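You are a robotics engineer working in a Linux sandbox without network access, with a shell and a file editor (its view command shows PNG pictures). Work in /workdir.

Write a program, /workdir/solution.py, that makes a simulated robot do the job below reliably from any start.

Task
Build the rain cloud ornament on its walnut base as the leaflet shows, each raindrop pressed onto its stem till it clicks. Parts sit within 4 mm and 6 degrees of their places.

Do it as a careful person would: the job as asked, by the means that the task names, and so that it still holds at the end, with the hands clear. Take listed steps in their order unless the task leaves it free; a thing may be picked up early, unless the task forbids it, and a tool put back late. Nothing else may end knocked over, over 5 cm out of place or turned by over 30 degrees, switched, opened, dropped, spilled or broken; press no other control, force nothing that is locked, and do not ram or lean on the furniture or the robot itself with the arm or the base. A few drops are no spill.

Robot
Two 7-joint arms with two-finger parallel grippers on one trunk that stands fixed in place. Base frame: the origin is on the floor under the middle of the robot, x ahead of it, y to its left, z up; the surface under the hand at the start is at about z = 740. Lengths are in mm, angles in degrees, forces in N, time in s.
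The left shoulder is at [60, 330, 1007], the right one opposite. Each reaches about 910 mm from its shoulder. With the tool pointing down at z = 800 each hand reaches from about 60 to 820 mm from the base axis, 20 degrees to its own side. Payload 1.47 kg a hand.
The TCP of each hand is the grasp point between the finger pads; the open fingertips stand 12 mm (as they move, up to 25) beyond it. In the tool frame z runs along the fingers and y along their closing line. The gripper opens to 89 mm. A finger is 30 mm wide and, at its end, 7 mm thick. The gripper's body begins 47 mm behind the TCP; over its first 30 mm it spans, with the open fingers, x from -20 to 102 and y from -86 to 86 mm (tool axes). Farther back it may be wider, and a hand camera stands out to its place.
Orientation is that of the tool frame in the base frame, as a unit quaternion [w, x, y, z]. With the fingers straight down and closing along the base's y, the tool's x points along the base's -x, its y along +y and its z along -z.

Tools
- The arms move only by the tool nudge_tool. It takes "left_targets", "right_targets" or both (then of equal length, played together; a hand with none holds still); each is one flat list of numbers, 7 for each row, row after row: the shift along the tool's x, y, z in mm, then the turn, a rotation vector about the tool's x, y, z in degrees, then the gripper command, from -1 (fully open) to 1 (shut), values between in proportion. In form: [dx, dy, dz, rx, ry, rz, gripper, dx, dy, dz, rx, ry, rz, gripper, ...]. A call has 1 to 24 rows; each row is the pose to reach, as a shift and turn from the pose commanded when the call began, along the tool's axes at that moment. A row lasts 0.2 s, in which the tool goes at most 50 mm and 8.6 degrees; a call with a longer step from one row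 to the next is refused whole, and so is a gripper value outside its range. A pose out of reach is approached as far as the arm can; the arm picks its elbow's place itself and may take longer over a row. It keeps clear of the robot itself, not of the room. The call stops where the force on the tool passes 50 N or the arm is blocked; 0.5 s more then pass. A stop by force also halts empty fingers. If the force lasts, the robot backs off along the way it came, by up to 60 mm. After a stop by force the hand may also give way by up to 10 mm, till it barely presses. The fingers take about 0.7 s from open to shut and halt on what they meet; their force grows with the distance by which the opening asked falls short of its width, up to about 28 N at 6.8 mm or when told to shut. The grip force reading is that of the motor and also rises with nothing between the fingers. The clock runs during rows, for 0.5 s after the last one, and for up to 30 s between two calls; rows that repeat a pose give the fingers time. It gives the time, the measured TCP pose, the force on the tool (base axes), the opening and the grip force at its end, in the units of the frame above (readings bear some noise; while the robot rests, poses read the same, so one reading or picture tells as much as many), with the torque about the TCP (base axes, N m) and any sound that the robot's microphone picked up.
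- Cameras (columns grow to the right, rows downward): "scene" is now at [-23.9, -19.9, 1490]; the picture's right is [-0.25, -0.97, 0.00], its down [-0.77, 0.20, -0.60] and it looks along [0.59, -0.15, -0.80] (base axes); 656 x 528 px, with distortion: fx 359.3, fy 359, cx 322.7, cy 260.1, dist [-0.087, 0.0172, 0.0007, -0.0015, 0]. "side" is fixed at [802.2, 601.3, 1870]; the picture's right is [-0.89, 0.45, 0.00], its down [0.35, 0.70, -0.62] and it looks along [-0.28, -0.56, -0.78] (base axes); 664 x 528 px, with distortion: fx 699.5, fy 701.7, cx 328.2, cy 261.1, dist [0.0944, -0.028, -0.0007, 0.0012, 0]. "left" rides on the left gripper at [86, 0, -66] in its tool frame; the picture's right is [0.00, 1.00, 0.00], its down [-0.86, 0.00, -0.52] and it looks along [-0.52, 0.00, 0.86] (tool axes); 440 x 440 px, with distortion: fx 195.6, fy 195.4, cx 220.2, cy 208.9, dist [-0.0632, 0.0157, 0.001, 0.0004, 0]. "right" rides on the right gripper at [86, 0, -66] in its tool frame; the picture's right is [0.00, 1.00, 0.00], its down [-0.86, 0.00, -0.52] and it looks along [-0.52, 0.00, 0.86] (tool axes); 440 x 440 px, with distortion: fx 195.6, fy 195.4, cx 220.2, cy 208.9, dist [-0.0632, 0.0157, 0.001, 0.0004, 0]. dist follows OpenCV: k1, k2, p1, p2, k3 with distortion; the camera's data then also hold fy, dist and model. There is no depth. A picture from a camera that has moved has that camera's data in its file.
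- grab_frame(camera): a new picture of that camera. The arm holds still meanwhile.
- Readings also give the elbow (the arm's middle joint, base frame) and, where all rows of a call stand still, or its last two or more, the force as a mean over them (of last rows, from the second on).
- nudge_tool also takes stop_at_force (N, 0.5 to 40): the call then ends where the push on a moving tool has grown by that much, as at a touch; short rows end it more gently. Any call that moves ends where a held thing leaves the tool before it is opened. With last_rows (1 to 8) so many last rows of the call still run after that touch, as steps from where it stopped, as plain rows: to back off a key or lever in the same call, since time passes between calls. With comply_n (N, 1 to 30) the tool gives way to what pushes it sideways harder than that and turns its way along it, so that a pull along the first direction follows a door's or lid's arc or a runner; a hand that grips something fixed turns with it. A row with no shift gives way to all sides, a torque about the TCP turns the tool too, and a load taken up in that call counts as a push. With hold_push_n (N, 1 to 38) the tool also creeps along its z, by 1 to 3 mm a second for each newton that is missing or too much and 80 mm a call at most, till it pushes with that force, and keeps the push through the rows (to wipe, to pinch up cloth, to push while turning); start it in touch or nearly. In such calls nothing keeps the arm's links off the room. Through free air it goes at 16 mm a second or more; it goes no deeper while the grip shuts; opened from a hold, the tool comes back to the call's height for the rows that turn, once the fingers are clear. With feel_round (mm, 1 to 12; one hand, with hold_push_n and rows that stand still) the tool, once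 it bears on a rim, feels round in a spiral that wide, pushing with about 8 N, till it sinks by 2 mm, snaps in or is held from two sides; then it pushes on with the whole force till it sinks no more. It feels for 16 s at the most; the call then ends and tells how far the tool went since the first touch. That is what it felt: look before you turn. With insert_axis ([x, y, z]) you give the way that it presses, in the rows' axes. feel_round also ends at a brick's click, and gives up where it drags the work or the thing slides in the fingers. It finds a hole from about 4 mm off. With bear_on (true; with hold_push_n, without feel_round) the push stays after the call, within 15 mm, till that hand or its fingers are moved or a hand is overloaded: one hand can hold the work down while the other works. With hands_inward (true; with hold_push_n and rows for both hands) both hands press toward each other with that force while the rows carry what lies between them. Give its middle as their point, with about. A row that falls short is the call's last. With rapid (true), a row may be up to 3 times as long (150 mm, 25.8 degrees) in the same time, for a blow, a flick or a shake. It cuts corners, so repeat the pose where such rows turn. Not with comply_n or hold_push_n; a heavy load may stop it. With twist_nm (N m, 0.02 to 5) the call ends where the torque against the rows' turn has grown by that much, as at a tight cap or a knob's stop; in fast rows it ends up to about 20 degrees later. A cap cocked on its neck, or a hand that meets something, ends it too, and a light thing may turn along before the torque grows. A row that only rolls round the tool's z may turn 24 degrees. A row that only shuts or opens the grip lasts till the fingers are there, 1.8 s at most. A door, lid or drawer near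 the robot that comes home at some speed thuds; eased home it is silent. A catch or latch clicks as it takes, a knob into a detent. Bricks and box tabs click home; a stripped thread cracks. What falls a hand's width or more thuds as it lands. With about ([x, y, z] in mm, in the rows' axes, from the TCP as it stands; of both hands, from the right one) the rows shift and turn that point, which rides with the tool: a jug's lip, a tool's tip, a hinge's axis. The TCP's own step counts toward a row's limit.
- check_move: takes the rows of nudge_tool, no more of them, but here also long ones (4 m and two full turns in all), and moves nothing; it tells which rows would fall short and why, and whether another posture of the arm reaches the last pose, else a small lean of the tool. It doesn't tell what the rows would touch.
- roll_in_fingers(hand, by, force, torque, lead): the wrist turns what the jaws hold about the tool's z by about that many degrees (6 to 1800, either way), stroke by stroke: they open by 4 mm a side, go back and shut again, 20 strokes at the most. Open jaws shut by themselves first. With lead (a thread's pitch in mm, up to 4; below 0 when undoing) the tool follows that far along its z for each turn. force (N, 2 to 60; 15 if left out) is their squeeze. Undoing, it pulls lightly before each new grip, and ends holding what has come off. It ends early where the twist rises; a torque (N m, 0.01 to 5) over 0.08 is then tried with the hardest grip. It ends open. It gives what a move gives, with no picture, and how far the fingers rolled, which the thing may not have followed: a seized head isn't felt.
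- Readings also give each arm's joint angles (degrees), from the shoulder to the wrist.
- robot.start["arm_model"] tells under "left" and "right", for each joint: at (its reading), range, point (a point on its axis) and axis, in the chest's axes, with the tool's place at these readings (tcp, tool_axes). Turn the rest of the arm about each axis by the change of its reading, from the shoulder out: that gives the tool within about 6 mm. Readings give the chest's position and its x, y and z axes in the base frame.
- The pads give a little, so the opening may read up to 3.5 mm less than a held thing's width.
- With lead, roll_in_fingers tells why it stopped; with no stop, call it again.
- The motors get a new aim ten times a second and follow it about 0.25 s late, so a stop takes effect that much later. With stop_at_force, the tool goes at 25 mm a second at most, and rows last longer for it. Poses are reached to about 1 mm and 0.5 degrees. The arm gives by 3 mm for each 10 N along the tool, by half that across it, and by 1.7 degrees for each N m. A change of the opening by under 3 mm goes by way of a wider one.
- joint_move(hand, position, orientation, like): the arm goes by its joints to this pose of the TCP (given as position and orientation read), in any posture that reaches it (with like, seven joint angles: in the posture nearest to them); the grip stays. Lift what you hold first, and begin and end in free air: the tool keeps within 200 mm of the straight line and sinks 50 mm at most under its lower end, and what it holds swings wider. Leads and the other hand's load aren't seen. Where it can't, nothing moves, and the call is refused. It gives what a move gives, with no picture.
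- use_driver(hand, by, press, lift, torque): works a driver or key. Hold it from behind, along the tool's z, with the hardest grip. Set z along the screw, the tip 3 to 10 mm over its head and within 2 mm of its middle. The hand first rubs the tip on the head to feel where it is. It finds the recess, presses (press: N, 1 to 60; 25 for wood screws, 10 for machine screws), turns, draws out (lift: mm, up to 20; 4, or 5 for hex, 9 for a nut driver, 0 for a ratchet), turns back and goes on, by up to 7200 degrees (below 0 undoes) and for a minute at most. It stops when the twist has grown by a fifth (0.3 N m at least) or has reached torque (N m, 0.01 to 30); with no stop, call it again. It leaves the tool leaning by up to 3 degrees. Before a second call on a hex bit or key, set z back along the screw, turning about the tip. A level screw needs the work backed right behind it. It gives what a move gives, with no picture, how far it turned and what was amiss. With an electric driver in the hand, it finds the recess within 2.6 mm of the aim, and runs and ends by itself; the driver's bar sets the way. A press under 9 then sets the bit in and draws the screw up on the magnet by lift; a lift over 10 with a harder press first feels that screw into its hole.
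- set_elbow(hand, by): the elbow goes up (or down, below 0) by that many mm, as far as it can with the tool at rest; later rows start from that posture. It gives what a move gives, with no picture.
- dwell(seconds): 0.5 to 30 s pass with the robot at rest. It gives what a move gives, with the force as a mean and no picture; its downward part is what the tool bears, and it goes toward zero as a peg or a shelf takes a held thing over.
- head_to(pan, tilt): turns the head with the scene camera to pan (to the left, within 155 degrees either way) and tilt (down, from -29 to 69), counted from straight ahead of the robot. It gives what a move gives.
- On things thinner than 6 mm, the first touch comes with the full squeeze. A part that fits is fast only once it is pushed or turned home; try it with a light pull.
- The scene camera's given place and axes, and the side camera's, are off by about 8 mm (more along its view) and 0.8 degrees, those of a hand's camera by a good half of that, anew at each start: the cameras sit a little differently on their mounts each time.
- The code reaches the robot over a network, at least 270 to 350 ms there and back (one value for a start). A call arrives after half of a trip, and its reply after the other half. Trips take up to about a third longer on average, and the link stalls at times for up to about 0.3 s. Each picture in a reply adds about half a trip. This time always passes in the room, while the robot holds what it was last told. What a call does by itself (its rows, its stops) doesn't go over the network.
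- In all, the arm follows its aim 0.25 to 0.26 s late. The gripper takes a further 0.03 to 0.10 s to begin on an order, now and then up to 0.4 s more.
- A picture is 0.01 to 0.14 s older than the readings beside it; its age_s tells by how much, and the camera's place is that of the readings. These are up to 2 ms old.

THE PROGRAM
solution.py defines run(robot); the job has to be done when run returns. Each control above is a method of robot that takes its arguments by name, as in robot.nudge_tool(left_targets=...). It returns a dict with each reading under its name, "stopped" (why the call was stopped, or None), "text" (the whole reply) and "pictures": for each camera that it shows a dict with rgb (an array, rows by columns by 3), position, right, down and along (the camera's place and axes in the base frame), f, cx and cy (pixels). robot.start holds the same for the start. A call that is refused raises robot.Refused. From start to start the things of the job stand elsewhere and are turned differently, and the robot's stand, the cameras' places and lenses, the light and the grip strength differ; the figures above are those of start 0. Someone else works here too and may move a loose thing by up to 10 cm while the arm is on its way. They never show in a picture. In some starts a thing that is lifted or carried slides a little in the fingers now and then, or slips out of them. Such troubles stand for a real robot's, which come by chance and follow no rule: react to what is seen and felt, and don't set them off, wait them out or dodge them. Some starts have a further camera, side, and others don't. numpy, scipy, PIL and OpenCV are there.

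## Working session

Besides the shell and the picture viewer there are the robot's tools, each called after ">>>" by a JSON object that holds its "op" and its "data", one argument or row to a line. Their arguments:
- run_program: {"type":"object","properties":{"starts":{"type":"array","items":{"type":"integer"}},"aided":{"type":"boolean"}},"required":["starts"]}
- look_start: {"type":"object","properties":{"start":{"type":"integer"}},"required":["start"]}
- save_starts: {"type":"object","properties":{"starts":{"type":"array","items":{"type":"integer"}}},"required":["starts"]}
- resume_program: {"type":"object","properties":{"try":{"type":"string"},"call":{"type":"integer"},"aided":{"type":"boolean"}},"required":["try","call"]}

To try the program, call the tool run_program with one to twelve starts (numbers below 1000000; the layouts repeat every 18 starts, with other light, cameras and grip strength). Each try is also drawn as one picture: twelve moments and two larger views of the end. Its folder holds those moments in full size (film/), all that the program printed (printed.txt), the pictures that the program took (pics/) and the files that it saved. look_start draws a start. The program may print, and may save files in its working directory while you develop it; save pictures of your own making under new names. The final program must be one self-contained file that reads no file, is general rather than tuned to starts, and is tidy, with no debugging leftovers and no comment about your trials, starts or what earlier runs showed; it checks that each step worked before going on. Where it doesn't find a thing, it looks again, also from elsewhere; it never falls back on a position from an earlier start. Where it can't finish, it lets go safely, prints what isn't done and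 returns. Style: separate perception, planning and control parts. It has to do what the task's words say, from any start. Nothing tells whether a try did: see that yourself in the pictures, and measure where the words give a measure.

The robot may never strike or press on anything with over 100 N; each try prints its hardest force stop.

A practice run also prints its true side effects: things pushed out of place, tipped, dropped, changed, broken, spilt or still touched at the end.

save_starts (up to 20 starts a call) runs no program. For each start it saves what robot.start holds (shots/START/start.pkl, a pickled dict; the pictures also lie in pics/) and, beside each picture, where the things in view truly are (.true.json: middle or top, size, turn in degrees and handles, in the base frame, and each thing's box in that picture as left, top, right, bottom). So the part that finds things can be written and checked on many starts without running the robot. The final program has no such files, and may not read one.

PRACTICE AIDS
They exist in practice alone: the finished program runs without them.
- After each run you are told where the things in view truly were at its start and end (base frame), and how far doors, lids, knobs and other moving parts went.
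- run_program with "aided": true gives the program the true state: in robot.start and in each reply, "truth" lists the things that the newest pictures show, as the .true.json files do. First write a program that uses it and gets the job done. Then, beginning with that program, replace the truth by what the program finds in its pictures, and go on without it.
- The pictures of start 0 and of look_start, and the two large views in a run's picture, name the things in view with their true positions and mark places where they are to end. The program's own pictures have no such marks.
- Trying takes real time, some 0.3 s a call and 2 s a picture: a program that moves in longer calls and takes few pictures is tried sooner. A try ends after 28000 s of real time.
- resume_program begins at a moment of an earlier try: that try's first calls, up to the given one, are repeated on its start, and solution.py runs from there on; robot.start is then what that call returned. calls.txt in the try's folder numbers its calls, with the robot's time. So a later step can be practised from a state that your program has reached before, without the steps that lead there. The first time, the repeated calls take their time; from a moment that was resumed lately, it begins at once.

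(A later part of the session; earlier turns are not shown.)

```bash
cd /workdir && sed -n 331,800p src/p4_job.py; cat src/p3_act.py
```

```text
        part = arm.load.part
        place = arm.planner.placing(arm.load, [part.pose], part.support, arm.pose)
        self.use(arm).travel(raised(place, RACK_HEIGHT - RACK_FLOOR + HOVER[part.kind]))
        self.insert(arm, lambda: place, RACK_HEIGHT - RACK_FLOOR)
        self.let_go(arm, part)

    def set_down(self, arm, place):
        """Puts the held part on the table, with the tool at about that pose."""
        part, grip, _ = arm.load
        self.use(arm).travel(raised(place, 40))
        if arm.move(raised(place, 6), force=4):
            arm.feel_to(raised(place, -15), 3)
        part.put(arm.pose @ grip)
        part.put(frame(*part.middle[:2], self.room.table) @ part.shape.resting(part.pose))
        self.let_go(arm, part)

    def put_away(self, arm):
        """Sets the held part down on a free place, in any way in which it rests, from as low as the hand allows."""
        place = free_place(self.room, [arm.kinematics.shoulder])
        goals = [place @ frame(z=z, yaw=yaw) @ stance for z in (0, 10, 25)
                 for stance in stances(arm.load.part.kind) for yaw in range(0, 360, 45)]
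        goals.append(place @ arm.load.part.shape.resting(arm.pose @ arm.load.grip))
        self.set_down(arm, arm.planner.placing(arm.load, goals, None, arm.pose))

    def seat(self, arm, step, daring):
        """Pushes the held part home in its seat, lets go and checks that it sits."""
        part = arm.load.part
        self.insert(arm, lambda: self.line_up(arm, step, daring), SEAT_DEPTH[part.kind])
        part.put(*self.goal(step))
        self.built[step] = part
        self.let_go(arm, part)
        views = [arm.look()]
        if part.kind in BASE_HOLES:
            self.room.track(self.base, views)
        self.check(step, views)

    def line_up(self, arm, step, daring):
        """Brings the held part over its seat and looks where that is; gives the tool's pose with the part home."""
        part, grip, _ = arm.load
        for _ in range(3):
            goal, support = self.goal(step)
            tool = np.linalg.inv(goal) @ arm.planner.placing(arm.load, [goal], support, arm.pose, daring)
            over = raised(goal @ tool, SEAT_DEPTH[part.kind] + HOVER[part.kind])
            aside = 60 * np.sign(over[:3, 1] @ (arm.kinematics.shoulder - over[:3, 3])) * (part.kind == "white cloud")
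            self.use(arm).travel(over @ frame(y=aside))
            view = arm.look()
            view.clear = view.without([Thing(part.kind, view.tool @ grip)])
            if support.kind == "white cloud" and self.room.track(support, [view]) or self.track_base(view):
                break
        return self.goal(step)[0] @ tool

    def insert(self, arm, line_up, depth):
        """Lowers the held part again and again around its seat till it sinks in.

        line_up gives the tool's pose with the part home; it is asked anew each time, as a miss may drag the base.
        """
        part, foot = arm.load.part, arm.load.grip[:3, 3]
        search, rim = SeatSearch([1.0, RUB] if part.kind in BASE_HOLES else [1.7, 1.7]), depth
        arm.sounds = ""
        for peck in range(PECKS):
            place = line_up()
            axes = frame(yaw=tool_yaw(place))[:3, :2]
            if peck == (0 if part.lying_rod else 1) and part.kind != "raindrop":
                rim = self.feel_rim(arm, place, depth)
            home = shifted(place, axes @ search.best())
            rim = max(rim, self.peck(arm, home, rim))  # a part that has slid down in the fingers touches earlier
            if "snap" in arm.sounds or arm.above(place) < rim - 6:
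                break
            search.missed((carry(arm.pose, foot) - carry(place, foot)) @ axes)
            arm.rise(depth + HOVER[part.kind] - arm.above(place), step=10.0)
        else:
            raise Setback(f"the {part.kind} didn't go in")
        if part.kind == "raindrop" and "snap" not in arm.sounds:
            raise NoClick("the raindrop didn't click")

    def peck(self, arm, home, rim):
        """Pushes the held part toward home once; gives how far over it the part first bore on something."""
        kind = arm.load.part.kind
        arm.move(raised(home, arm.above(home)))
        if kind in LIGHT_HOLD:
            arm.shut()
        arm.move(raised(home, rim + 3), force=5)
        if not arm.feel_to(raised(home, -9), 3):
            raise Hollow(f"there is nothing under the {kind}")
        touch = arm.above(home)
        if "snap" not in arm.sounds if kind == "raindrop" else touch > 1.5:
            arm.feel_to(raised(home, -9), 6)
        if kind in BASE_HOLES and arm.above(home) > max(rim, touch) - 2.5:
            arm.rub()
            arm.feel_to(raised(arm.pose, -9 - arm.above(home)), 6)
        return touch

    def feel_rim(self, arm, place, depth):
        """How far over its place the held part meets the seat's rim; it may sit higher or lower in the fingers."""
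        beside = shifted(place, (7 if arm.load.part.shape.round else 12) * (place @ arm.load.grip)[:3, 0])
        arm.move(raised(beside, arm.above(place)))
        arm.feel_to(raised(beside, depth - 9), 3)
        rim = arm.above(place)
        arm.rise(4)
        return rim

    # ---- Checking and mending -----------------------------------------------

    def check(self, step, views):
        """Makes sure, by eye or else by touch, that a step's part sits in its place; if not, it isn't built."""
        there, gone = self.tally(self.built[step], views)
        if gone > there:
            self.feel_for(step, in_doubt=gone < there + 2)

    def feel_for(self, step, in_doubt=True):
        """Shuts the fingers where a step's part should stand, which rights one that leans.

        in_doubt is whether to take it as being there if the hand can't get at that place.
        """
        part, arm, there = self.built[step], self.builder, in_doubt
        grasp = arm.planner.grasp(part, *self.goal(step), arm.pose)
        if grasp:
            self.close_on(arm, part, grasp if part.shape.round else grasp._replace(opening=FULL_OPENING))
            there = arm.holds(part, grasp)
            self.let_go(arm, part)
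        if not there:
            self.room.lose(self.built.pop(step))
            raise Setback(f"the {describe(step)} is not in its place")

    def turn_over(self, step):
        """Lays a stem down, to be put back the other way up: a raindrop clicks on only one of its ends."""
        arm, stem = self.builder, self.built[step]
        place = raised(free_place(self.room, [arm.kinematics.shoulder]), 20)
        goals = [place @ frame(yaw=yaw) @ stances(stem.kind)[0] for yaw in range(0, 360, 60)]
        options = [(arm.planner.grasp(stem, goal, None, arm.pose), goal) for goal in goals]
        grasp, goal = min(options, key=lambda option: option[0].cost if option[0] else np.inf)
        if grasp:
            self.take(arm, stem, grasp)
            place = arm.planner.placing(arm.load, [goal], None, arm.pose)
            arm.load = arm.load._replace(grip=stem.end_for_end(arm.load.grip))
            self.set_down(arm, place)
            self.room.lose(stem)

    def inspect(self):
        """Looks over all that is built."""
        views = self.circle(self.use(self.builder), self.base.middle + 130 * UP, (-135, 135), 360.0)
        self.room.track(self.base, views)
        for step, part in list(self.built.items()):
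            part.put(*self.goal(step))
            if sum(self.room.verdict(part, view) for view in views) < 0:
                self.check(step, [])

    def recover(self):
        """After a setback, gets both hands into free air, and notes a part that is lost."""
        for arm in self.arms:
            if np.linalg.norm(difference(arm.pose, arm.rest_pose)) < 20:
                continue
            try:
                arm.wait(1.5)
            except Slipped:
                self.room.lose(Thing(arm.load.part.kind, arm.pose @ arm.load.grip))
                arm.load = None
            if not arm.load:
                arm.open(max(arm.opening + 8, 20))
            arm.rise(35)

    def finish(self):
        """Lets go safely, takes both hands away, and says what isn't done."""
        for arm in self.arms:
            try:
                if arm.load:
                    self.put_away(arm)
                arm.rest()
            except (Setback, self.robot.Refused) as setback:
                print(f"Clearing the {arm.side} hand: {setback}")
        missing = [describe(step) for step in self.steps_left()]
        print("Not done: " + "; ".join(missing) if missing else "The ornament is built.")


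def stem_step(step):
    """The step that sets up the stem for a raindrop's step."""
    return next((kind, step[1]) for kind, holes in BASE_HOLES.items() if step[1] in holes)


def describe(step):
    return f"{step[0]} at {step[1]:+.0f} mm"


def run(robot):
    job = Job(robot)
    try:
        job.survey()
        job.build()
    except (Setback, robot.Refused) as setback:
        print(f"Giving up: {setback}")
    job.finish()


# =============================================================================
# Control
# =============================================================================

class Slipped(Setback):
    """The part has left the fingers."""


class Arm:
    """One arm, with its gripper and its camera."""

    def __init__(self, robot, side, room):
        self.robot = robot
        self.side = side
        self.reading = robot.start
        chest = frame(*robot.start["chest position"])
        chest[:3, :3] = np.array(robot.start["chest axes"]).T
        self.kinematics = Kinematics(robot.start["arm_model"][side], chest)
        self.planner = Planner(self.kinematics, room)
        self.mount = Mount()
        self.offsets = collections.deque(maxlen=10)
        self.commanded = self._read_pose()
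        self.grip_command = -1.0
        self.load = None
        self.sounds = ""
        outward = np.sign(self.kinematics.shoulder[1])
        self.rest_pose = shifted(tool_pose(60 * outward), [220, 680 * outward, TABLE_Z + 380])

    def read(self, name):
        return self.reading[f"{self.side}_{name}"]

    @property
    def opening(self):
        return self.read("gripper_width")

    @property
    def empty(self):
        """Whether nothing keeps the fingers from the opening that was asked for."""
        return self.opening < (1 - self.grip_command) / 2 * FULL_OPENING + 0.55

    @property
    def pose(self):
        """Where the tool is. It comes to rest up to a few mm from its aim, to any side."""
        return self._as_pictured(self._read_pose())

    @property
    def aim(self):
        return self._as_pictured(self.commanded)

    def _as_pictured(self, pose):
        """A pose in the measure of the readings, in that of the camera's pictures."""
        return frame(*pose[:3, 3]) @ motion(np.mean(self.offsets or [np.zeros(6)], 0)) @ shifted(pose, -pose[:3, 3])

    def _read_pose(self):
        pose = frame(*self.read("position"))
        pose[:3, :3] = Rotation.from_quat(np.roll(self.read("orientation"), -1)).as_matrix()
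        return pose

    @property
    def twist(self):
        return -self.kinematics.sense * self.read("joint angles")[6]

    @property
    def askew(self):
        """How far the shoulder's joints have drifted from the elbow-up posture."""
        return abs(self.kinematics.solve(self.aim[None])[0][0] - self.read("joint angles"))[:3].max()

    def look(self):
        picture = self.robot.grab_frame(camera=self.side)["pictures"][self.side]
        view = View(picture, self.mount, self.opening)
        if self.load:
            view.clear = view.without([Thing(self.load.part.kind, view.tool @ self.load.grip)])
        pose = self._read_pose()
        self.offsets.append((difference(pose, view.tool).reshape(2, 3) @ pose[:3, :3].T).ravel())
        return view

    def wait(self, seconds):
        self.reading = self.robot.dwell(seconds=seconds)
        self._heed()

    def _heed(self):
        self.sounds += str(self.reading.get("heard") or "")
        left = "left the tool" in (self.reading["stopped"] or "")
        if self.load and (left or self.empty or self.opening < min(self.load.width, 24) - 4.5):
            raise Slipped(f"the {self.load.part.kind} slipped out of the fingers")

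    # ---- Moves through free air ---------------------------------------------

    def follow(self, poses, opening=None, force=0):
        """Takes the tool through poses, one for each row; tells whether it went all the way.

        The opening changes halfway. A row with a force is slow, and ends the move on meeting that force.
        """
        grips = np.full(len(poses), self.grip_command)
        if opening is not None:
            grips[len(poses) // 2:] = self.grip_command = max(1 - 2 * opening / FULL_OPENING, -1.0)
        forces = np.broadcast_to(force, len(poses))
        legs = np.split(np.arange(len(poses)), np.flatnonzero(np.diff(forces)) + 1)
        calls = [leg[first:first + 22] for leg in legs for first in range(0, len(leg), 22)]
        return all(self._nudge(np.array(poses)[rows], grips[rows], forces[rows[0]]) for rows in calls)

    def _nudge(self, poses, grips, force):
        options = {"stop_at_force": float(force)} if force else {}
        rows = difference(self.aim, poses)
        self.reading = self.robot.nudge_tool(**{f"{self.side}_targets": np.c_[rows, grips].ravel().tolist()}, **options)
        stopped, way = self.reading["stopped"], rows[-1]
        gone = difference(self.commanded, self._read_pose())
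        if stopped:
            way = way * (gone[:3] @ way[:3]) / (way[:3] @ way[:3] + 1e-9) if "row's line" in stopped else gone
        astray = np.linalg.norm(difference(motion(way), motion(gone))) > 7 + 0.015 * np.linalg.norm(way[:3])
        self.commanded = self.commanded @ motion(gone if astray else way)
        self.commanded = self.commanded @ motion(0.08 * difference(self.commanded, self._read_pose()))
        self._heed()
        return not (stopped or astray)

    def move(self, goal, step=42.0, force=0):
        return self.follow(glide(self.aim, goal, step=step), force=force)

    def travel(self, goal, opening=None):
        """Goes to a pose by a free way; an empty hand sets its opening halfway."""
        if self.askew > (70 if self.load else 35):
            aloft = self.planner.aloft(self.aim)
            self._take_route(aloft)
            if self.above(aloft) > -80:
                self.unwind(aloft)
        if not self._take_route(goal, opening):
            raise Setback(f"the {self.side} arm fell short: {self.reading['stopped'] or 'out of reach'}")

    def _take_route(self, goal, opening=None):
        way, gaps = self.planner.route(self.aim, self.twist, goal, (self.opening, opening or self.opening), self.load)
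        return self.follow(way, opening, np.where(gaps < TIGHT, 8, 0))

    def unwind(self, goal):
        """Goes by the joints to a pose in free air, arriving with the elbow as far up as the robot finds a way to."""
        now, wanted = np.array(self.read("joint angles")), self.kinematics.solve(goal[None])[0][0]
        orientation = np.roll(Rotation.from_matrix(goal[:3, :3]).as_quat(), 1)
        for angles in now + np.outer([1, 0.6, 0.3], wanted - now):
            with contextlib.suppress(self.robot.Refused):
                self.reading = self.robot.joint_move(hand=self.side, position=goal[:3, 3].tolist(),
                                                     orientation=orientation.tolist(), like=angles.tolist())
                self.commanded = self._read_pose() if self.reading["stopped"] else goal
                self._heed()
                return
        self._take_route(goal)

    def look_at(self, point, yaw, distance=300.0):
        """A list with a view of the point from about that heading; empty if there is no way to get one."""
        pose = self.planner.viewpoint(point, yaw, distance, self.opening if self.load else FULL_OPENING, self.load)
        if pose is None:
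            return []
        self.travel(pose, None if self.load else FULL_OPENING)
        return [self.look()]

    def rest(self):
        if np.linalg.norm(difference(self.pose, self.rest_pose)) > 20:
            self.travel(self.rest_pose)

    # ---- Moves near things --------------------------------------------------

    def open(self, opening):
        self.load = None
        self.follow([self.aim], opening)

    def shut(self, opening=0.0):
        self.follow([self.aim] * 3, opening)
        if opening:
            self.wait(1.0)

    def feel_to(self, goal, force):
        """Goes slowly toward a pose till it meets that force; tells whether it met it."""
        return not self.move(goal, step=1.4, force=force)

    def rub(self):
        """Presses the held part lightly on what it touches, and moves it to and fro across the pads."""
        touch, rows = raised(self.aim, self.above(self.aim)), np.arange(1, 13)
        self.follow([raised(touch, -1.2 - row / 10) @ frame(y=RUB * np.sin(row * np.pi / 4)) for row in rows])

    def holds(self, part, grasp):
        """Whether the shut fingers stand as far apart as the part would keep them."""
        narrowest = GRIPS[part.kind][0][0] if part.shape.round else grasp.width
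        return not self.empty and narrowest - 3 < self.opening < grasp.width + 3

    def above(self, pose):
        return self.pose[2, 3] - pose[2, 3]

    def rise(self, by, step=20.0):
        return self.move(raised(self.aim, by), step=step)
```

```bash
cd /workdir && cat src/p2_plan.py
```

```text
# =============================================================================
# Planning
# =============================================================================

class Setback(Exception):
    """A step didn't work; it may work when tried again."""


Grasp = collections.namedtuple("Grasp", "pick grip width opening rise cost")
Load = collections.namedtuple("Load", "part grip width")

# Where each part is gripped: its width there, its axis along the closing line, and the heights.
GRIPS = {"short stem": [(8, 1, (48,))], "long stem": [(8, 1, (62, 78))], "post": [(10, 1, (95, 150))],
         "raindrop": [(24, 1, (9.5,))], "white cloud": [(24, 1, (84,))],
         "gray cloud": [(10, 1, (49,)), (62, 0, (44,))], "sun": [(10, 1, (62,)), (57, 0, (67.3,))]}
LYING_ROD_GRIPS = {"short stem": (48, 42), "long stem": (56, 66), "post": (90,)}
SLIDE = dict.fromkeys(GRIPS, 22.0) | {"raindrop": 0.0}  # how far a part may have slid down in the fingers
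HOVER = {kind: slide + 18 for kind, slide in SLIDE.items()}  # how far it stays over its seat when carried
LIGHT_HOLD = {"raindrop": 22.0}  # the opening to ask for; squeezed hard, a raindrop that slips shoots away
RUB = 2.5  # how far a rod is rubbed to either side to find its hole
TIGHT = 12.0  # with less room than this the hand goes slowly, feeling its way
TILTS = np.arange(-67.5, 68, 7.5)
SPINS = np.arange(0, 360, 15.0)


def tool_pose(yaw, tilt=0.0):
    """Fingers down with the camera toward the heading yaw, then tilted to point that way."""
    return frame(yaw=yaw) @ pitch(-tilt) @ roll(180)


def tool_yaw(pose):
    return heading(pose[..., :3, 1]) + 90


def balls(radius, xs, ys, zs):
    centres = lattice(xs, ys, zs)
    return np.c_[centres, np.full(len(centres), radius)]


BODY = np.vstack([balls(10, [-12, 12], [-43, -15, 15, 43], [-56]),
                  balls(28, [0], [-27, 0, 27], [-75, -95]),
                  balls(38, [0], [-17, 17], [-120, -145]),
                  balls(22, [-37], [0], [-95, -112]),
                  balls(24, [84, 96], [0], [-85]),
                  balls(20, [38, 60], [-5, 5], [-70, -105]),
                  balls(44, [0], [0], [-175, -210, -245])])


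def hand_balls(opening, load=None, sliding=False):
    """The hand, and what it holds, as balls (x, y, z, radius) in the tool frame."""
    tip = finger_tip(opening)

    def pair(out):
        return [-opening / 2 - out, opening / 2 + out]

    parts = [balls(0, [-15.5, 15.5], pair(3.5), [tip]),
             balls(3.5, [-12, -6, 0, 6, 12], pair(3.5), [tip - 3.5, tip - 9]),
             balls(7, [-9, 0, 9], pair(6.5), [tip - 17, tip - 26, tip - 35]),
             balls(12, [-4, 4], pair(14), [tip - 47, tip - 62]),
             balls(11, [0], pair(28), [tip - 56]),
             balls(12, [0], pair(41), [tip - 68, tip - 82]),
             BODY]
    if load:
        for centre, half, radius in load.part.shape.boxes:
            group = balls(radius + half[1], *(c + np.linspace(-h, h, int(h / radius * 1.6) + 1) * (h > 2)
                                              for c, h in zip(centre, half)))
            for slid in np.arange(0, sliding * SLIDE[load.part.kind] + 1, 11):
                parts.append(np.c_[carry(load.grip, group[:, :3] - slid * UP), group[:, 3]])
    return np.vstack(parts)


class Kinematics:
    """An arm's joints, to tell which poses it reaches with ease."""

    def __init__(self, model, chest):
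        self.zero = np.array(model["at"], float)
        self.limits = np.array(model["range"], float)
        self.points = carry(chest, model["point"])
        self.axes = unit(np.array(model["axis"], float)) @ chest[:3, :3].T
        self.tool = chest @ frame(*model["tcp"])
        self.tool[:3, :3] = chest[:3, :3] @ np.array(model["tool_axes"]).T
        self.shoulder = self.points[1]
        self.length = np.linalg.norm(np.diff(self.points[[1, 3, 5]], axis=0), axis=1).sum()
        self.sense = np.sign(self.axes[0, 2])

    def outward(self, points):
        return (points - self.shoulder) * [1, 1, 0]

    def azimuth(self, points):
        return heading(self.outward(points))

    def twist(self, poses):
        """The tool's yaw against the arm's plane; the last joint has to turn about so far."""
        return wrap(tool_yaw(poses) - self.azimuth(carry(poses, [0, 0, -250])))

    def forward(self, angles):
        pose = np.tile(np.eye(4), (len(angles), 1, 1))
        points, axes = [], []
        for point, axis, turn in zip(self.points, self.axes, (angles - self.zero).T):
            points.append(carry(pose, point))
            axes.append(pose[:, :3, :3] @ axis)
            pose = pose @ motion(np.c_[np.tile(point, (len(turn), 1)), np.outer(turn, axis)]) @ frame(*-point)
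        return pose @ self.tool, np.stack(points, 1), np.stack(axes, 1)

    def solve(self, poses):
        """Elbow-up joint angles for poses, the joints' places, and how far each pose is missed."""
        angles = np.tile([0.0, 0, 0, 90, 0, 90, 0], (len(poses), 1))
        angles[:, 0] = self.sense * self.azimuth(poses[:, :3, 3])
        angles[:, 6] = -self.sense * self.twist(poses)
        elbow_up = np.tile(0.03 * np.eye(7)[:, [2, 4]], (len(poses), 1, 1))
        for _ in range(16):
            now, points, axes = self.forward(angles)
            shift = poses[:, :3, 3] - now[:, :3, 3]
            turn = Rotation.from_matrix(poses[:, :3, :3] @ np.swapaxes(now[:, :3, :3], 1, 2)).as_rotvec()
            error = np.c_[shift / 300, turn, -0.03 * np.radians(angles[:, [2, 4]])]
            slope = np.dstack([np.cross(axes, now[:, None, :3, 3] - points) / 300, axes, elbow_up])
            normal = slope @ np.swapaxes(slope, 1, 2) + 1e-3 * np.eye(7)
            step = np.degrees(np.linalg.solve(normal, slope @ error[..., None]))[..., 0]
            step *= np.minimum(1, 25 / (abs(step).max(1, keepdims=True) + 1e-9))
            angles = np.clip(angles + step, self.limits[:, 0] + 3, self.limits[:, 1] - 3)
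        return angles, points, 300 * np.linalg.norm(error[:, :6], axis=1)

    def strain(self, poses):
        """A cost for poses near the trunk, the end of the reach or of a joint's range; and the forearm as balls."""
        angles, points, miss = self.solve(poses)
        slack = np.minimum(angles - self.limits[:, 0], self.limits[:, 1] - angles).min(1)
        stretch = np.linalg.norm(points[:, 5] - self.shoulder, axis=1) / self.length
        bend = 2 * np.degrees(np.arccos(np.minimum(stretch, 1)))
        berth = np.minimum(np.linalg.norm(self.outward(points[:, 5]), axis=1), np.hypot(*points[:, 5, :2].T) - 80)
        cost = np.exp((20 - bend) / 7) + 3 * np.exp(-slack / 9) + 0.4 * np.exp(-np.maximum(angles[:, 5], -5) / 12)
        cost += np.exp((200 - berth) / 25)
        forearm = points[:, 5:6] + np.linspace(0, 0.6, 4)[:, None] * (points[:, 3:4] - points[:, 5:6])
        return np.where((miss < 1.5) & (bend > 9) & (berth > 160), cost, np.inf), forearm


class Planner:
    """Chooses grasps, viewpoints and ways for one arm."""

    def __init__(self, kinematics, room):
        self.kinematics = kinematics
        self.room = room
        self.random = np.random.default_rng(0)

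    def crowding(self, centres, radii, ignore=(), scale=7.0):
        """For each set of balls, a cost for being near things, and the gap to the nearest."""
        floor = (centres[..., 2] - radii - np.minimum(0.4 * radii, 10)).min(-1) - self.room.table
        gaps = [np.where(floor < -1.0, floor, 999.0)]
        for thing in self.room.things:
            if thing not in ignore:
                corners = carry(thing.pose, thing.shape.skin)
                margin = (radii + 6 * scale)[..., None]
                near = np.all((centres > corners.min(0) - margin) & (centres < corners.max(0) + margin), -1)
                distances = np.full(near.shape, 999.0)
                distances[near] = thing.distance(centres[near])
                gaps.append((distances - radii).min(-1))
        cost = 0
        if self.room.clutter:
            gaps.append((self.room.clutter.distance(centres) - radii).min(-1))
            cost = np.exp(-np.maximum((self.room.clutter.headroom(centres) - radii).min(-1), 0) / scale)
        return cost + 2 * np.exp(-np.maximum(gaps, 0) / scale).sum(0), np.min(gaps, 0)

    def arm_cost(self, poses, ignore=()):
        """How awkward each pose is for the arm; infinite where it can't be taken."""
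        strain, forearm = self.kinematics.strain(poses)
        cost, gap = self.crowding(forearm, np.full(4, 58.0), ignore)
        return np.where(gap > 10, cost + 1.5 * strain, np.inf)

    def station_cost(self, poses, opening, rises=(0,), ignore=(), load=None, scale=7.0, least=0.5):
        """How awkward each pose is for hand and arm, there and straight above it."""
        hand = hand_balls(opening, load)
        total = np.where(poses[:, 2, 2] < -0.15, 0.0, np.inf)
        levels = [shifted(poses, np.outer(rise, UP)) for rise in rises]
        for level in levels:
            alive = np.isfinite(total)
            cost, gap = self.crowding(carry(level[alive], hand[:, :3]), hand[:, 3], ignore, scale)
            total[alive] += np.where(gap > least, cost, np.inf)
        for level in (levels[0], levels[-1]):
            alive = np.isfinite(total)
            if alive.any():
                total[alive] += self.arm_cost(level[alive], ignore)
        return total / len(rises)

    # ---- Grasps -------------------------------------------------------------

    def holds(self, part, exact):
        """The ways to hold a part as it stands or lies: tool pose, width, contact point, cost."""
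        if part.support:
            floor = carry(part.support.pose, part.support.shape.corners)[:, 2].max()
        else:
            floor = carry(part.pose, part.shape.corners)[:, 2].min()
        postures = np.vstack([lattice(TILTS, [0]), lattice(TILTS[abs(TILTS) < 16], [] if exact else [-7, 7])])
        for (yaw, width, contact, cost), (tilt, aside) in itertools.product(pinches(part, exact), postures):
            inward, deep = pad_place(contact[2] - floor - 1.0, tilt)
            pad = frame((15.5 - inward) * np.sign(tilt), 0, deep - finger_tip(width))
            pose = frame(*contact, yaw) @ frame(aside) @ tool_pose(0, tilt) @ pad
            if np.min(part.distance(carry(pose, BODY[:, :3])) - BODY[:, 3]) > 5:
                yield pose, width, contact, cost + 0.2 * (tilt / 30) ** 2 + 2 / min(inward, deep) + abs(aside) / 7

    def grasp(self, part, goal, seat, now, daring=0.0, without=None, closing=np.zeros(3)):
        """The best grasp with which the part can be taken up and also put at the goal, or None.

        seat is what it is to sit in there, if anything; without is a thing that will be out of the way;
        closing is a direction along which the fingers had better shut.
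        """
        holds = list(self.holds(part, exact=bool(seat)))
        best = None
        for width in sorted({hold[1] for hold in holds}):
            poses, _, contacts, costs = map(np.array, zip(*(hold for hold in holds if hold[1] == width)))
            grips = np.linalg.inv(poses) @ part.pose
            turns, extra = pick_turns(part, exact=bool(seat))
            pivots = motion(np.c_[contacts, 0 * contacts])[:, None]
            picks = pivots @ turns @ np.linalg.inv(pivots) @ poses[:, None]
            opening = min(width + (36 if part.kind == "white cloud" else 15), FULL_OPENING)
            rise = max(carry(part.pose, part.shape.corners)[:, 2].max() - contacts[:, 2].min() + 36, 60)
            taking = self.station_cost(picks.reshape(-1, 4, 4), opening, (0, rise / 2, rise), [part, without])
            taking = taking.reshape(len(poses), -1) + extra + costs[:, None]
            taking += abs(self.kinematics.twist(picks) - self.kinematics.twist(now)) / 1500
            taking += 4 * (np.cross(picks[..., :3, 1], closing) ** 2).sum(-1)
            taking += daring * self.random.random(taking.shape)
            kept = np.argsort(taking.min(1))[:80]
            picks, grips, taking = picks[kept], grips[kept], taking[kept]
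            places, putting = self.placings(part, grips, width, goal, seat)
            turning = abs(self.kinematics.twist(picks)[:, :, None] - self.kinematics.twist(places)[:, None]) / 1000
            total = taking[:, :, None] + putting[:, None] + turning
            hold, turn, _ = np.unravel_index(total.argmin(), total.shape)
            if total.min() < (best.cost if best else np.inf):
                best = Grasp(picks[hold, turn], grips[hold], width, opening, rise, total.min())
        return best

    def placings(self, part, grips, width, goal, seat):
        """For each grip, the tool poses that put the part at the goal, and their costs.

        It will do if the hand has room till a little short of it, where the part sinks home by its weight.
        """
        spins = SPINS if part.shape.round else (0, 180)
        shorts = (0, 8) if seat and not part.upright and part.kind != "raindrop" or width > 50 else (0,)
        short, spin = lattice(shorts, spins).T
        places = goal @ motion(np.outer(spin, np.eye(6)[5])) @ np.linalg.inv(grips)[:, None]
        rise = HOVER[part.kind] + (SEAT_DEPTH[part.kind] if seat else 0)
        stops = shifted(places, np.outer(short, UP)).reshape(-1, 4, 4)
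        cost = self.station_cost(stops, width + 9, (0, 20, rise), [part]).reshape(len(grips), -1)
        return places, cost + short / 8 + 0.5 * (1 + places[..., 2, 2]) ** 2 + (0 if part.shape.round else spin / 120)

    def placing(self, load, goals, seat, now, daring=0.0):
        """The best tool pose to put the held part at one of the goals; earlier ones are preferred."""
        options = [self.placings(load.part, load.grip[None], load.width, goal, seat) for goal in goals]
        places, cost = map(np.concatenate, zip(*options))
        cost = cost + abs(self.kinematics.twist(places) - self.kinematics.twist(now)) / 1000
        cost = cost + daring * self.random.random(cost.shape) + 0.1 * np.arange(len(goals))[:, None]
        if not np.isfinite(cost.min()):
            raise Setback(f"the {load.part.kind} can't be brought to its place as it is held")
        return places.reshape(-1, 4, 4)[cost.argmin()]

    # ---- Viewpoints and ways ------------------------------------------------

    def viewpoint(self, point, yaw, distance, opening, load=None):
        """A tool pose whose camera sees a point from about the heading yaw, or None."""
        options = lattice(np.arange(-60, 61, 15), np.arange(-12, 49, 12), [1, 1.2, 1.45])
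        sight = CAMERA_ON_TOOL[:3, :3] @ unit(np.array([0, -0.14, 1]))
        poses = np.array([shifted(tool_pose(yaw + turn, tilt), point)
                          @ frame(*-(CAMERA_ON_TOOL[:3, 3] + sight * distance * far)) for turn, tilt, far in options])
        rises = np.outer([0, 0.5, 1], np.maximum(self.room.top() + 45 - poses[:, 2, 3], 0))
        cost = self.station_cost(poses, opening, rises, load=load, scale=18.0, least=20.0)
        cost += (options[:, 0] / 60) ** 2 + (options[:, 1] + 12) / 50 + 2 * (options[:, 2] - 1)
        return poses[cost.argmin()] if np.isfinite(cost.min()) else None

    def lookout(self, over, load):
        """A pose beside the given one from which the camera sees past a long part onto what lay under it."""
        eye = (over @ CAMERA_ON_TOOL)[:3, 3]
        gap = np.linalg.norm(carry(over @ load.grip, load.part.shape.corners) - eye, axis=1).min()
        aside = min(25 + 0.6 * load.width * (eye[2] - self.room.table) / gap, 150)
        poses = np.array([over @ frame(y=share * aside) for share in (1, -1, 0.7, -0.7)])
        return poses[np.argmin(self.station_cost(poses, load.width, load=load, least=TIGHT) + [0, 0, 3, 3])]

    def route(self, start, twist, goal, openings, load=None):
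        """Tool poses that lead from the start to the goal, and how much room the hand has at each."""
        hands = [hand_balls(opening, load, sliding=True) for opening in openings]
        way = None
        if load and load.part.kind == "raindrop" and np.linalg.norm((goal - start)[:2, 3]) > 50:
            way = self.skim(start, twist, goal, load)  # from higher up it would bounce far if it fell
        if way is None:
            way = self.arch(start, twist, goal, hands)
        if way is None:
            out, back = (self.way_out(end, hand) for end, hand in zip((start, goal), hands))
            way = self.arch(out[-1], twist, back[-1], hands)
            if way is None:
                raise Setback("there is no free way for the hand")
            way = np.vstack([out[1:], way, back[-2::-1]])
        return way, self.passage(start, way, hands)[1]

    def passage(self, start, way, hands, berth=4):
        """The cost of a way on which the hand changes its form halfway, and the least gap in each of its rows.

        The hand has to give things a berth, except close to an end of the way at which it is nearer to them.
        """
        poses = np.vstack([start[None], way])
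        fine = poses[:-1, None] + np.linspace(0, 1, 6)[:, None, None] * np.diff(poses, axis=0)[:, None]
        costs, gaps = np.zeros(fine.shape[:2]), np.full(fine.shape[:2], 999.0)
        for hand, rows in zip(hands, (slice(len(way) // 2 + 3), slice(len(way) // 2, None))):
            costs[rows], gap = self.crowding(carry(fine[rows], hand[:, :3]), hand[:, 3], scale=9.0)
            gaps[rows] = np.minimum(gaps[rows], gap)
        least = [gaps[end, end] - 2 + np.linalg.norm((fine - poses[end])[..., 3], axis=-1) / 20 for end in (0, -1)]
        free = np.all(gaps > np.minimum(np.minimum(*least), berth))
        return costs.sum() + 0.15 * len(way) if free else np.inf, gaps.min(1)

    def best_way(self, start, ways, hands, berth=4):
        costs = [self.passage(start, way, hands, berth)[0] for way in ways]
        order = np.argsort(costs)[:np.isfinite(costs).sum()]
        return next((ways[i] for i in order if np.isfinite(self.arm_cost(ways[i]))[2:].all()), None)

    def turn(self, start, twist, goal):
        """The change of yaw between two poses that the last joint, now at that twist, can follow."""
        ends = np.array([start, goal])
        twists = self.kinematics.twist(ends)
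        azimuths = self.kinematics.azimuth(carry(ends, [0, 0, -250]))
        return twists[1] - twist - wrap(twists[0] - twist) + wrap(azimuths[1] - azimuths[0])

    def skim(self, start, twist, goal, load):
        """A way that leads low over the table and round things, and rises only beside the goal; or None."""
        hands = [hand_balls(load.width, load)] * 2
        low = raised(goal, self.room.table + 85 - goal[2, 3])
        stops = np.array([shifted(low, gap * frame(yaw=yaw)[:3, 0])
                          for gap, yaw in lattice([50, 75, 105], tool_yaw(goal) + SPINS[::2])])
        tails = [np.vstack([glide(stop, up), glide(up, goal)])
                 for stop, up in zip(stops, raised(stops, max(goal[2, 3] - low[2, 3], 0)))]
        cost = self.station_cost(stops, load.width, load=load, least=15.0)
        cost += [0.1 * self.passage(stop, tail, hands, TIGHT)[0] for stop, tail in zip(stops, tails)]
        cost += sum(np.linalg.norm((stops - end)[..., 3], axis=1) / scale for end, scale in ((start, 150), (low, 75)))
        for i in np.argsort(cost)[:min(np.isfinite(cost).sum(), 4)]:
            ways = detours(start, stops[i], self.turn(start, twist, stops[i]))
            way = self.best_way(start, [np.vstack([way, tails[i]]) for way in ways], hands, TIGHT)
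            if way is not None:
                return way
        return None

    def arch(self, start, twist, goal, hands):
        """The best way that leads straight, or up, over and down, from the start to the goal; or None."""
        ends, turn = np.array([start, goal]), self.turn(start, twist, goal)
        out = self.kinematics.outward(ends[:, :3, 3])
        low, high = sorted(ends[:, 2, 3])
        ways = [self.swing(start, goal, turn)]
        for height in np.r_[high - 70:low:-70, high:max(self.room.table + 480, high + 1):35]:
            for radius in (999, 620, 500):
                pull = np.maximum(np.linalg.norm(out, axis=1, keepdims=True) - radius, 0)
                if radius == 999 or pull.max() > 15:
                    up, over = shifted(ends, np.outer(np.maximum(height - ends[:, 2, 3], 0), UP) - unit(out) * pull)
                    ways.append(np.vstack([glide(start, up), self.swing(up, over, turn), glide(over, goal)]))
        return self.best_way(start, ways, hands)

    def swing(self, start, goal, turn):
        """Like glide, but giving the shoulder a wide berth."""
        way = glide(start, goal, turn)
        out = self.kinematics.outward(way[:, :3, 3])
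        i = np.linalg.norm(out, axis=1).argmin()
        if not 1 < i < len(way) - 3 or np.linalg.norm(out[i]) > 320:
            return way
        bend, share = shifted(way[i], 400 * unit(out[i]) - out[i]), (i + 1) / len(way)
        return np.vstack([glide(start, bend, share * turn), glide(bend, goal, (1 - share) * turn)])

    def aloft(self, pose):
        """A pose near the given one that is high above all things and easy to reach."""
        place = self.kinematics.shoulder + 400 * unit(self.kinematics.outward(pose[:3, 3]))
        yaw = self.kinematics.azimuth(place) + np.clip(self.kinematics.twist(pose), -120, 120)
        return shifted(tool_pose(yaw), [*place[:2], self.room.table + 420])

    def way_out(self, pose, hand):
        """Poses that lead from a cramped one, round a bend, to the open air nearer the shoulder."""
        out = self.kinematics.outward(pose[:3, 3])
        haven = shifted(pose, 480 * unit(out) - out + max(self.room.table + 370 - pose[2, 3], 0) * UP)
        offsets = self.random.normal([0, 0, 60, 0, 0, 0], [50, 50, 50, 4, 8, 10], (80, 6))
        bends = shifted(pose @ motion(offsets * [0, 0, 0, 1, 1, 1]), offsets[:, :3] - 40 * unit(out))
        way = self.best_way(pose, [np.vstack([glide(pose, bend), glide(bend, haven)]) for bend in bends], [hand] * 2)
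        return pose[None] if way is None else np.vstack([pose[None], way])


def pinches(part, exact):
    """Where the fingers can meet a part: the tool's yaw, the width, the point, a cost.

    Unless the hold has to be exact, a lying rod may be taken near either end, and a lying round part askew.
    """
    lying = part.shape.round and not part.upright
    for width, axis, heights in GRIPS[part.kind]:
        if part.lying_rod:
            heights = LYING_ROD_GRIPS[part.kind] if exact else LENGTH[part.kind] / 2 + np.array([-22, 0, 22])
        closing = np.cross(part.pose[:3, 2], UP) if lying else part.pose[:3, axis]
        sides = () if abs(closing[2]) > 0.5 else (90,) if part.shape.round and not lying else (90, -90)
        for height, side in itertools.product(heights, sides):
            cost = (width > 50) + max(height - 70, 0) / 80
            yield heading(closing) + side, width, carry(part.pose, [0, 0, height]), cost
    belly = carry(part.pose, part.shape.boxes[0][0])
    for skew in SPINS if lying and not exact else ():
        yaw = heading(part.pose[:3, 2]) + skew
        closing = tool_pose(yaw)[:3, 1]
        span = (carry(part.pose, part.shape.corners) - belly) @ closing
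        if np.ptp(span) < 75:
            cost = 1.5 + (6 if part.lying_rod else 2) * abs(closing @ part.pose[:3, 2])
            yield yaw, 3 * round(np.ptp(span) / 3), belly + closing * (span.min() + span.max()) / 2, cost


def pad_place(headroom, tilt):
    """Where on a tilted pad to grip: how far from its lower side and from its tip.

    headroom is how far the pad's lowest corner may reach below the grip point.
    """
    sine, cosine = abs(np.sin(np.radians(tilt))) + 1e-6, np.cos(np.radians(tilt))
    headroom = max(headroom, 2.0)
    inward = min(15.5, max(headroom / 2, headroom - 15 * cosine) / sine)
    return inward, min(15.0, (headroom - inward * sine) / cosine)


def pick_turns(part, exact):
    """Turns of the hand about the grip point that end in the same hold, or nearly so, and their costs."""
    spins = SPINS if part.shape.round and part.upright else [0]
    lean = 8 if part.kind == "white cloud" else 6 if part.kind == "raindrop" and not exact else 0
    turns = lattice(spins, np.unique(lean * np.arange(-2, 3)))
    axis = part.pose[:3, 0] if part.upright else unit(part.pose[:3, 2] * [1, 1, 0])
    spun, leant = (motion(np.outer(turns[:, i], np.r_[0, 0, 0, about])) for i, about in enumerate((UP, axis)))
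    lift = 20 * abs(np.sin(np.radians(turns[:, 1]))) * part.shape.round  # keeps the lower finger off the table
    return shifted(spun @ leant, np.outer(lift, UP)), abs(turns[:, 1]) / (5 if exact else 12)


def glide(start, goal, turn=None, step=42.0):
    """Poses on the straight way to the goal, eased at both ends; turn is the change of yaw on it."""
    turn = wrap(tool_yaw(goal) - tool_yaw(start)) if turn is None else turn
    shift = goal[:3, 3] - start[:3, 3]
    rest = difference(frame(yaw=turn) @ start, goal)[3:]
    rows = max(np.linalg.norm(shift) / step, np.hypot(turn, np.linalg.norm(rest)) / 7.5)
    count = int(np.ceil(rows + 1e-6)) + (rows > 0.5)
    speeds = np.minimum(2, np.minimum(np.arange(count) + 1, count - np.arange(count)))
    shares = np.cumsum(speeds) / speeds.sum()
    poses = motion(np.outer(shares * turn, np.eye(6)[5])) @ start @ motion(np.outer(shares, np.r_[0, 0, 0, rest]))
    poses[:, :3, 3] = start[:3, 3] + np.outer(shares, shift)
    return poses


def detours(start, goal, turn):
    """The straight way to the goal, and ways that bend to either side and turn early or late."""
    yield glide(start, goal, turn)
    line = (goal - start)[:3, 3]
    for aside, first in lattice([-200, -130, -60, 0, 60, 130, 200], [0, turn / 2, turn]):
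        bend = frame(yaw=first) @ start
        bend[:3, 3] = start[:3, 3] + line / 2 + aside * unit(np.cross(line, UP))
        yield np.vstack([glide(start, bend, first), glide(bend, goal, turn - first)])


class SeatSearch:
    """Where to try for a seat, as offsets along the pads and across them; each miss rules out a patch."""

    def __init__(self, patch):
        self.patch = np.array(patch)
        self.offsets = lattice(*[np.arange(-7, 7.1, 0.5)] * 2)
        self.chance = (1 + ((self.offsets / [1.6, 0.9]) ** 2).sum(1)) ** -2.0

    def catch(self, offset):
        """For each place where the seat may be, how likely a try at that offset finds it."""
        return 0.85 * np.exp(-np.linalg.norm((self.offsets - offset) / self.patch, axis=1) ** 4)

    def missed(self, offset):
        self.chance *= 1 - self.catch(offset)

    def best(self):
        return max(self.offsets, key=lambda offset: self.catch(offset) @ self.chance)


def free_place(room, shoulders):
    """A place on the table with room around it, handy for all the given shoulders."""
    places = lattice(np.arange(300, 600, 20), np.arange(-500, 501, 20), [room.table + 15])
    gaps = np.min([obstacle.distance(places) for obstacle in room.things + [room.clutter]], 0)
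    stretch = np.max([abs(np.linalg.norm((places - shoulder)[:, :2], axis=1) - 430) for shoulder in shoulders], 0)
    return frame(*places[np.argmax(np.minimum(gaps, 110) - 0.3 * stretch), :2], room.table)
```

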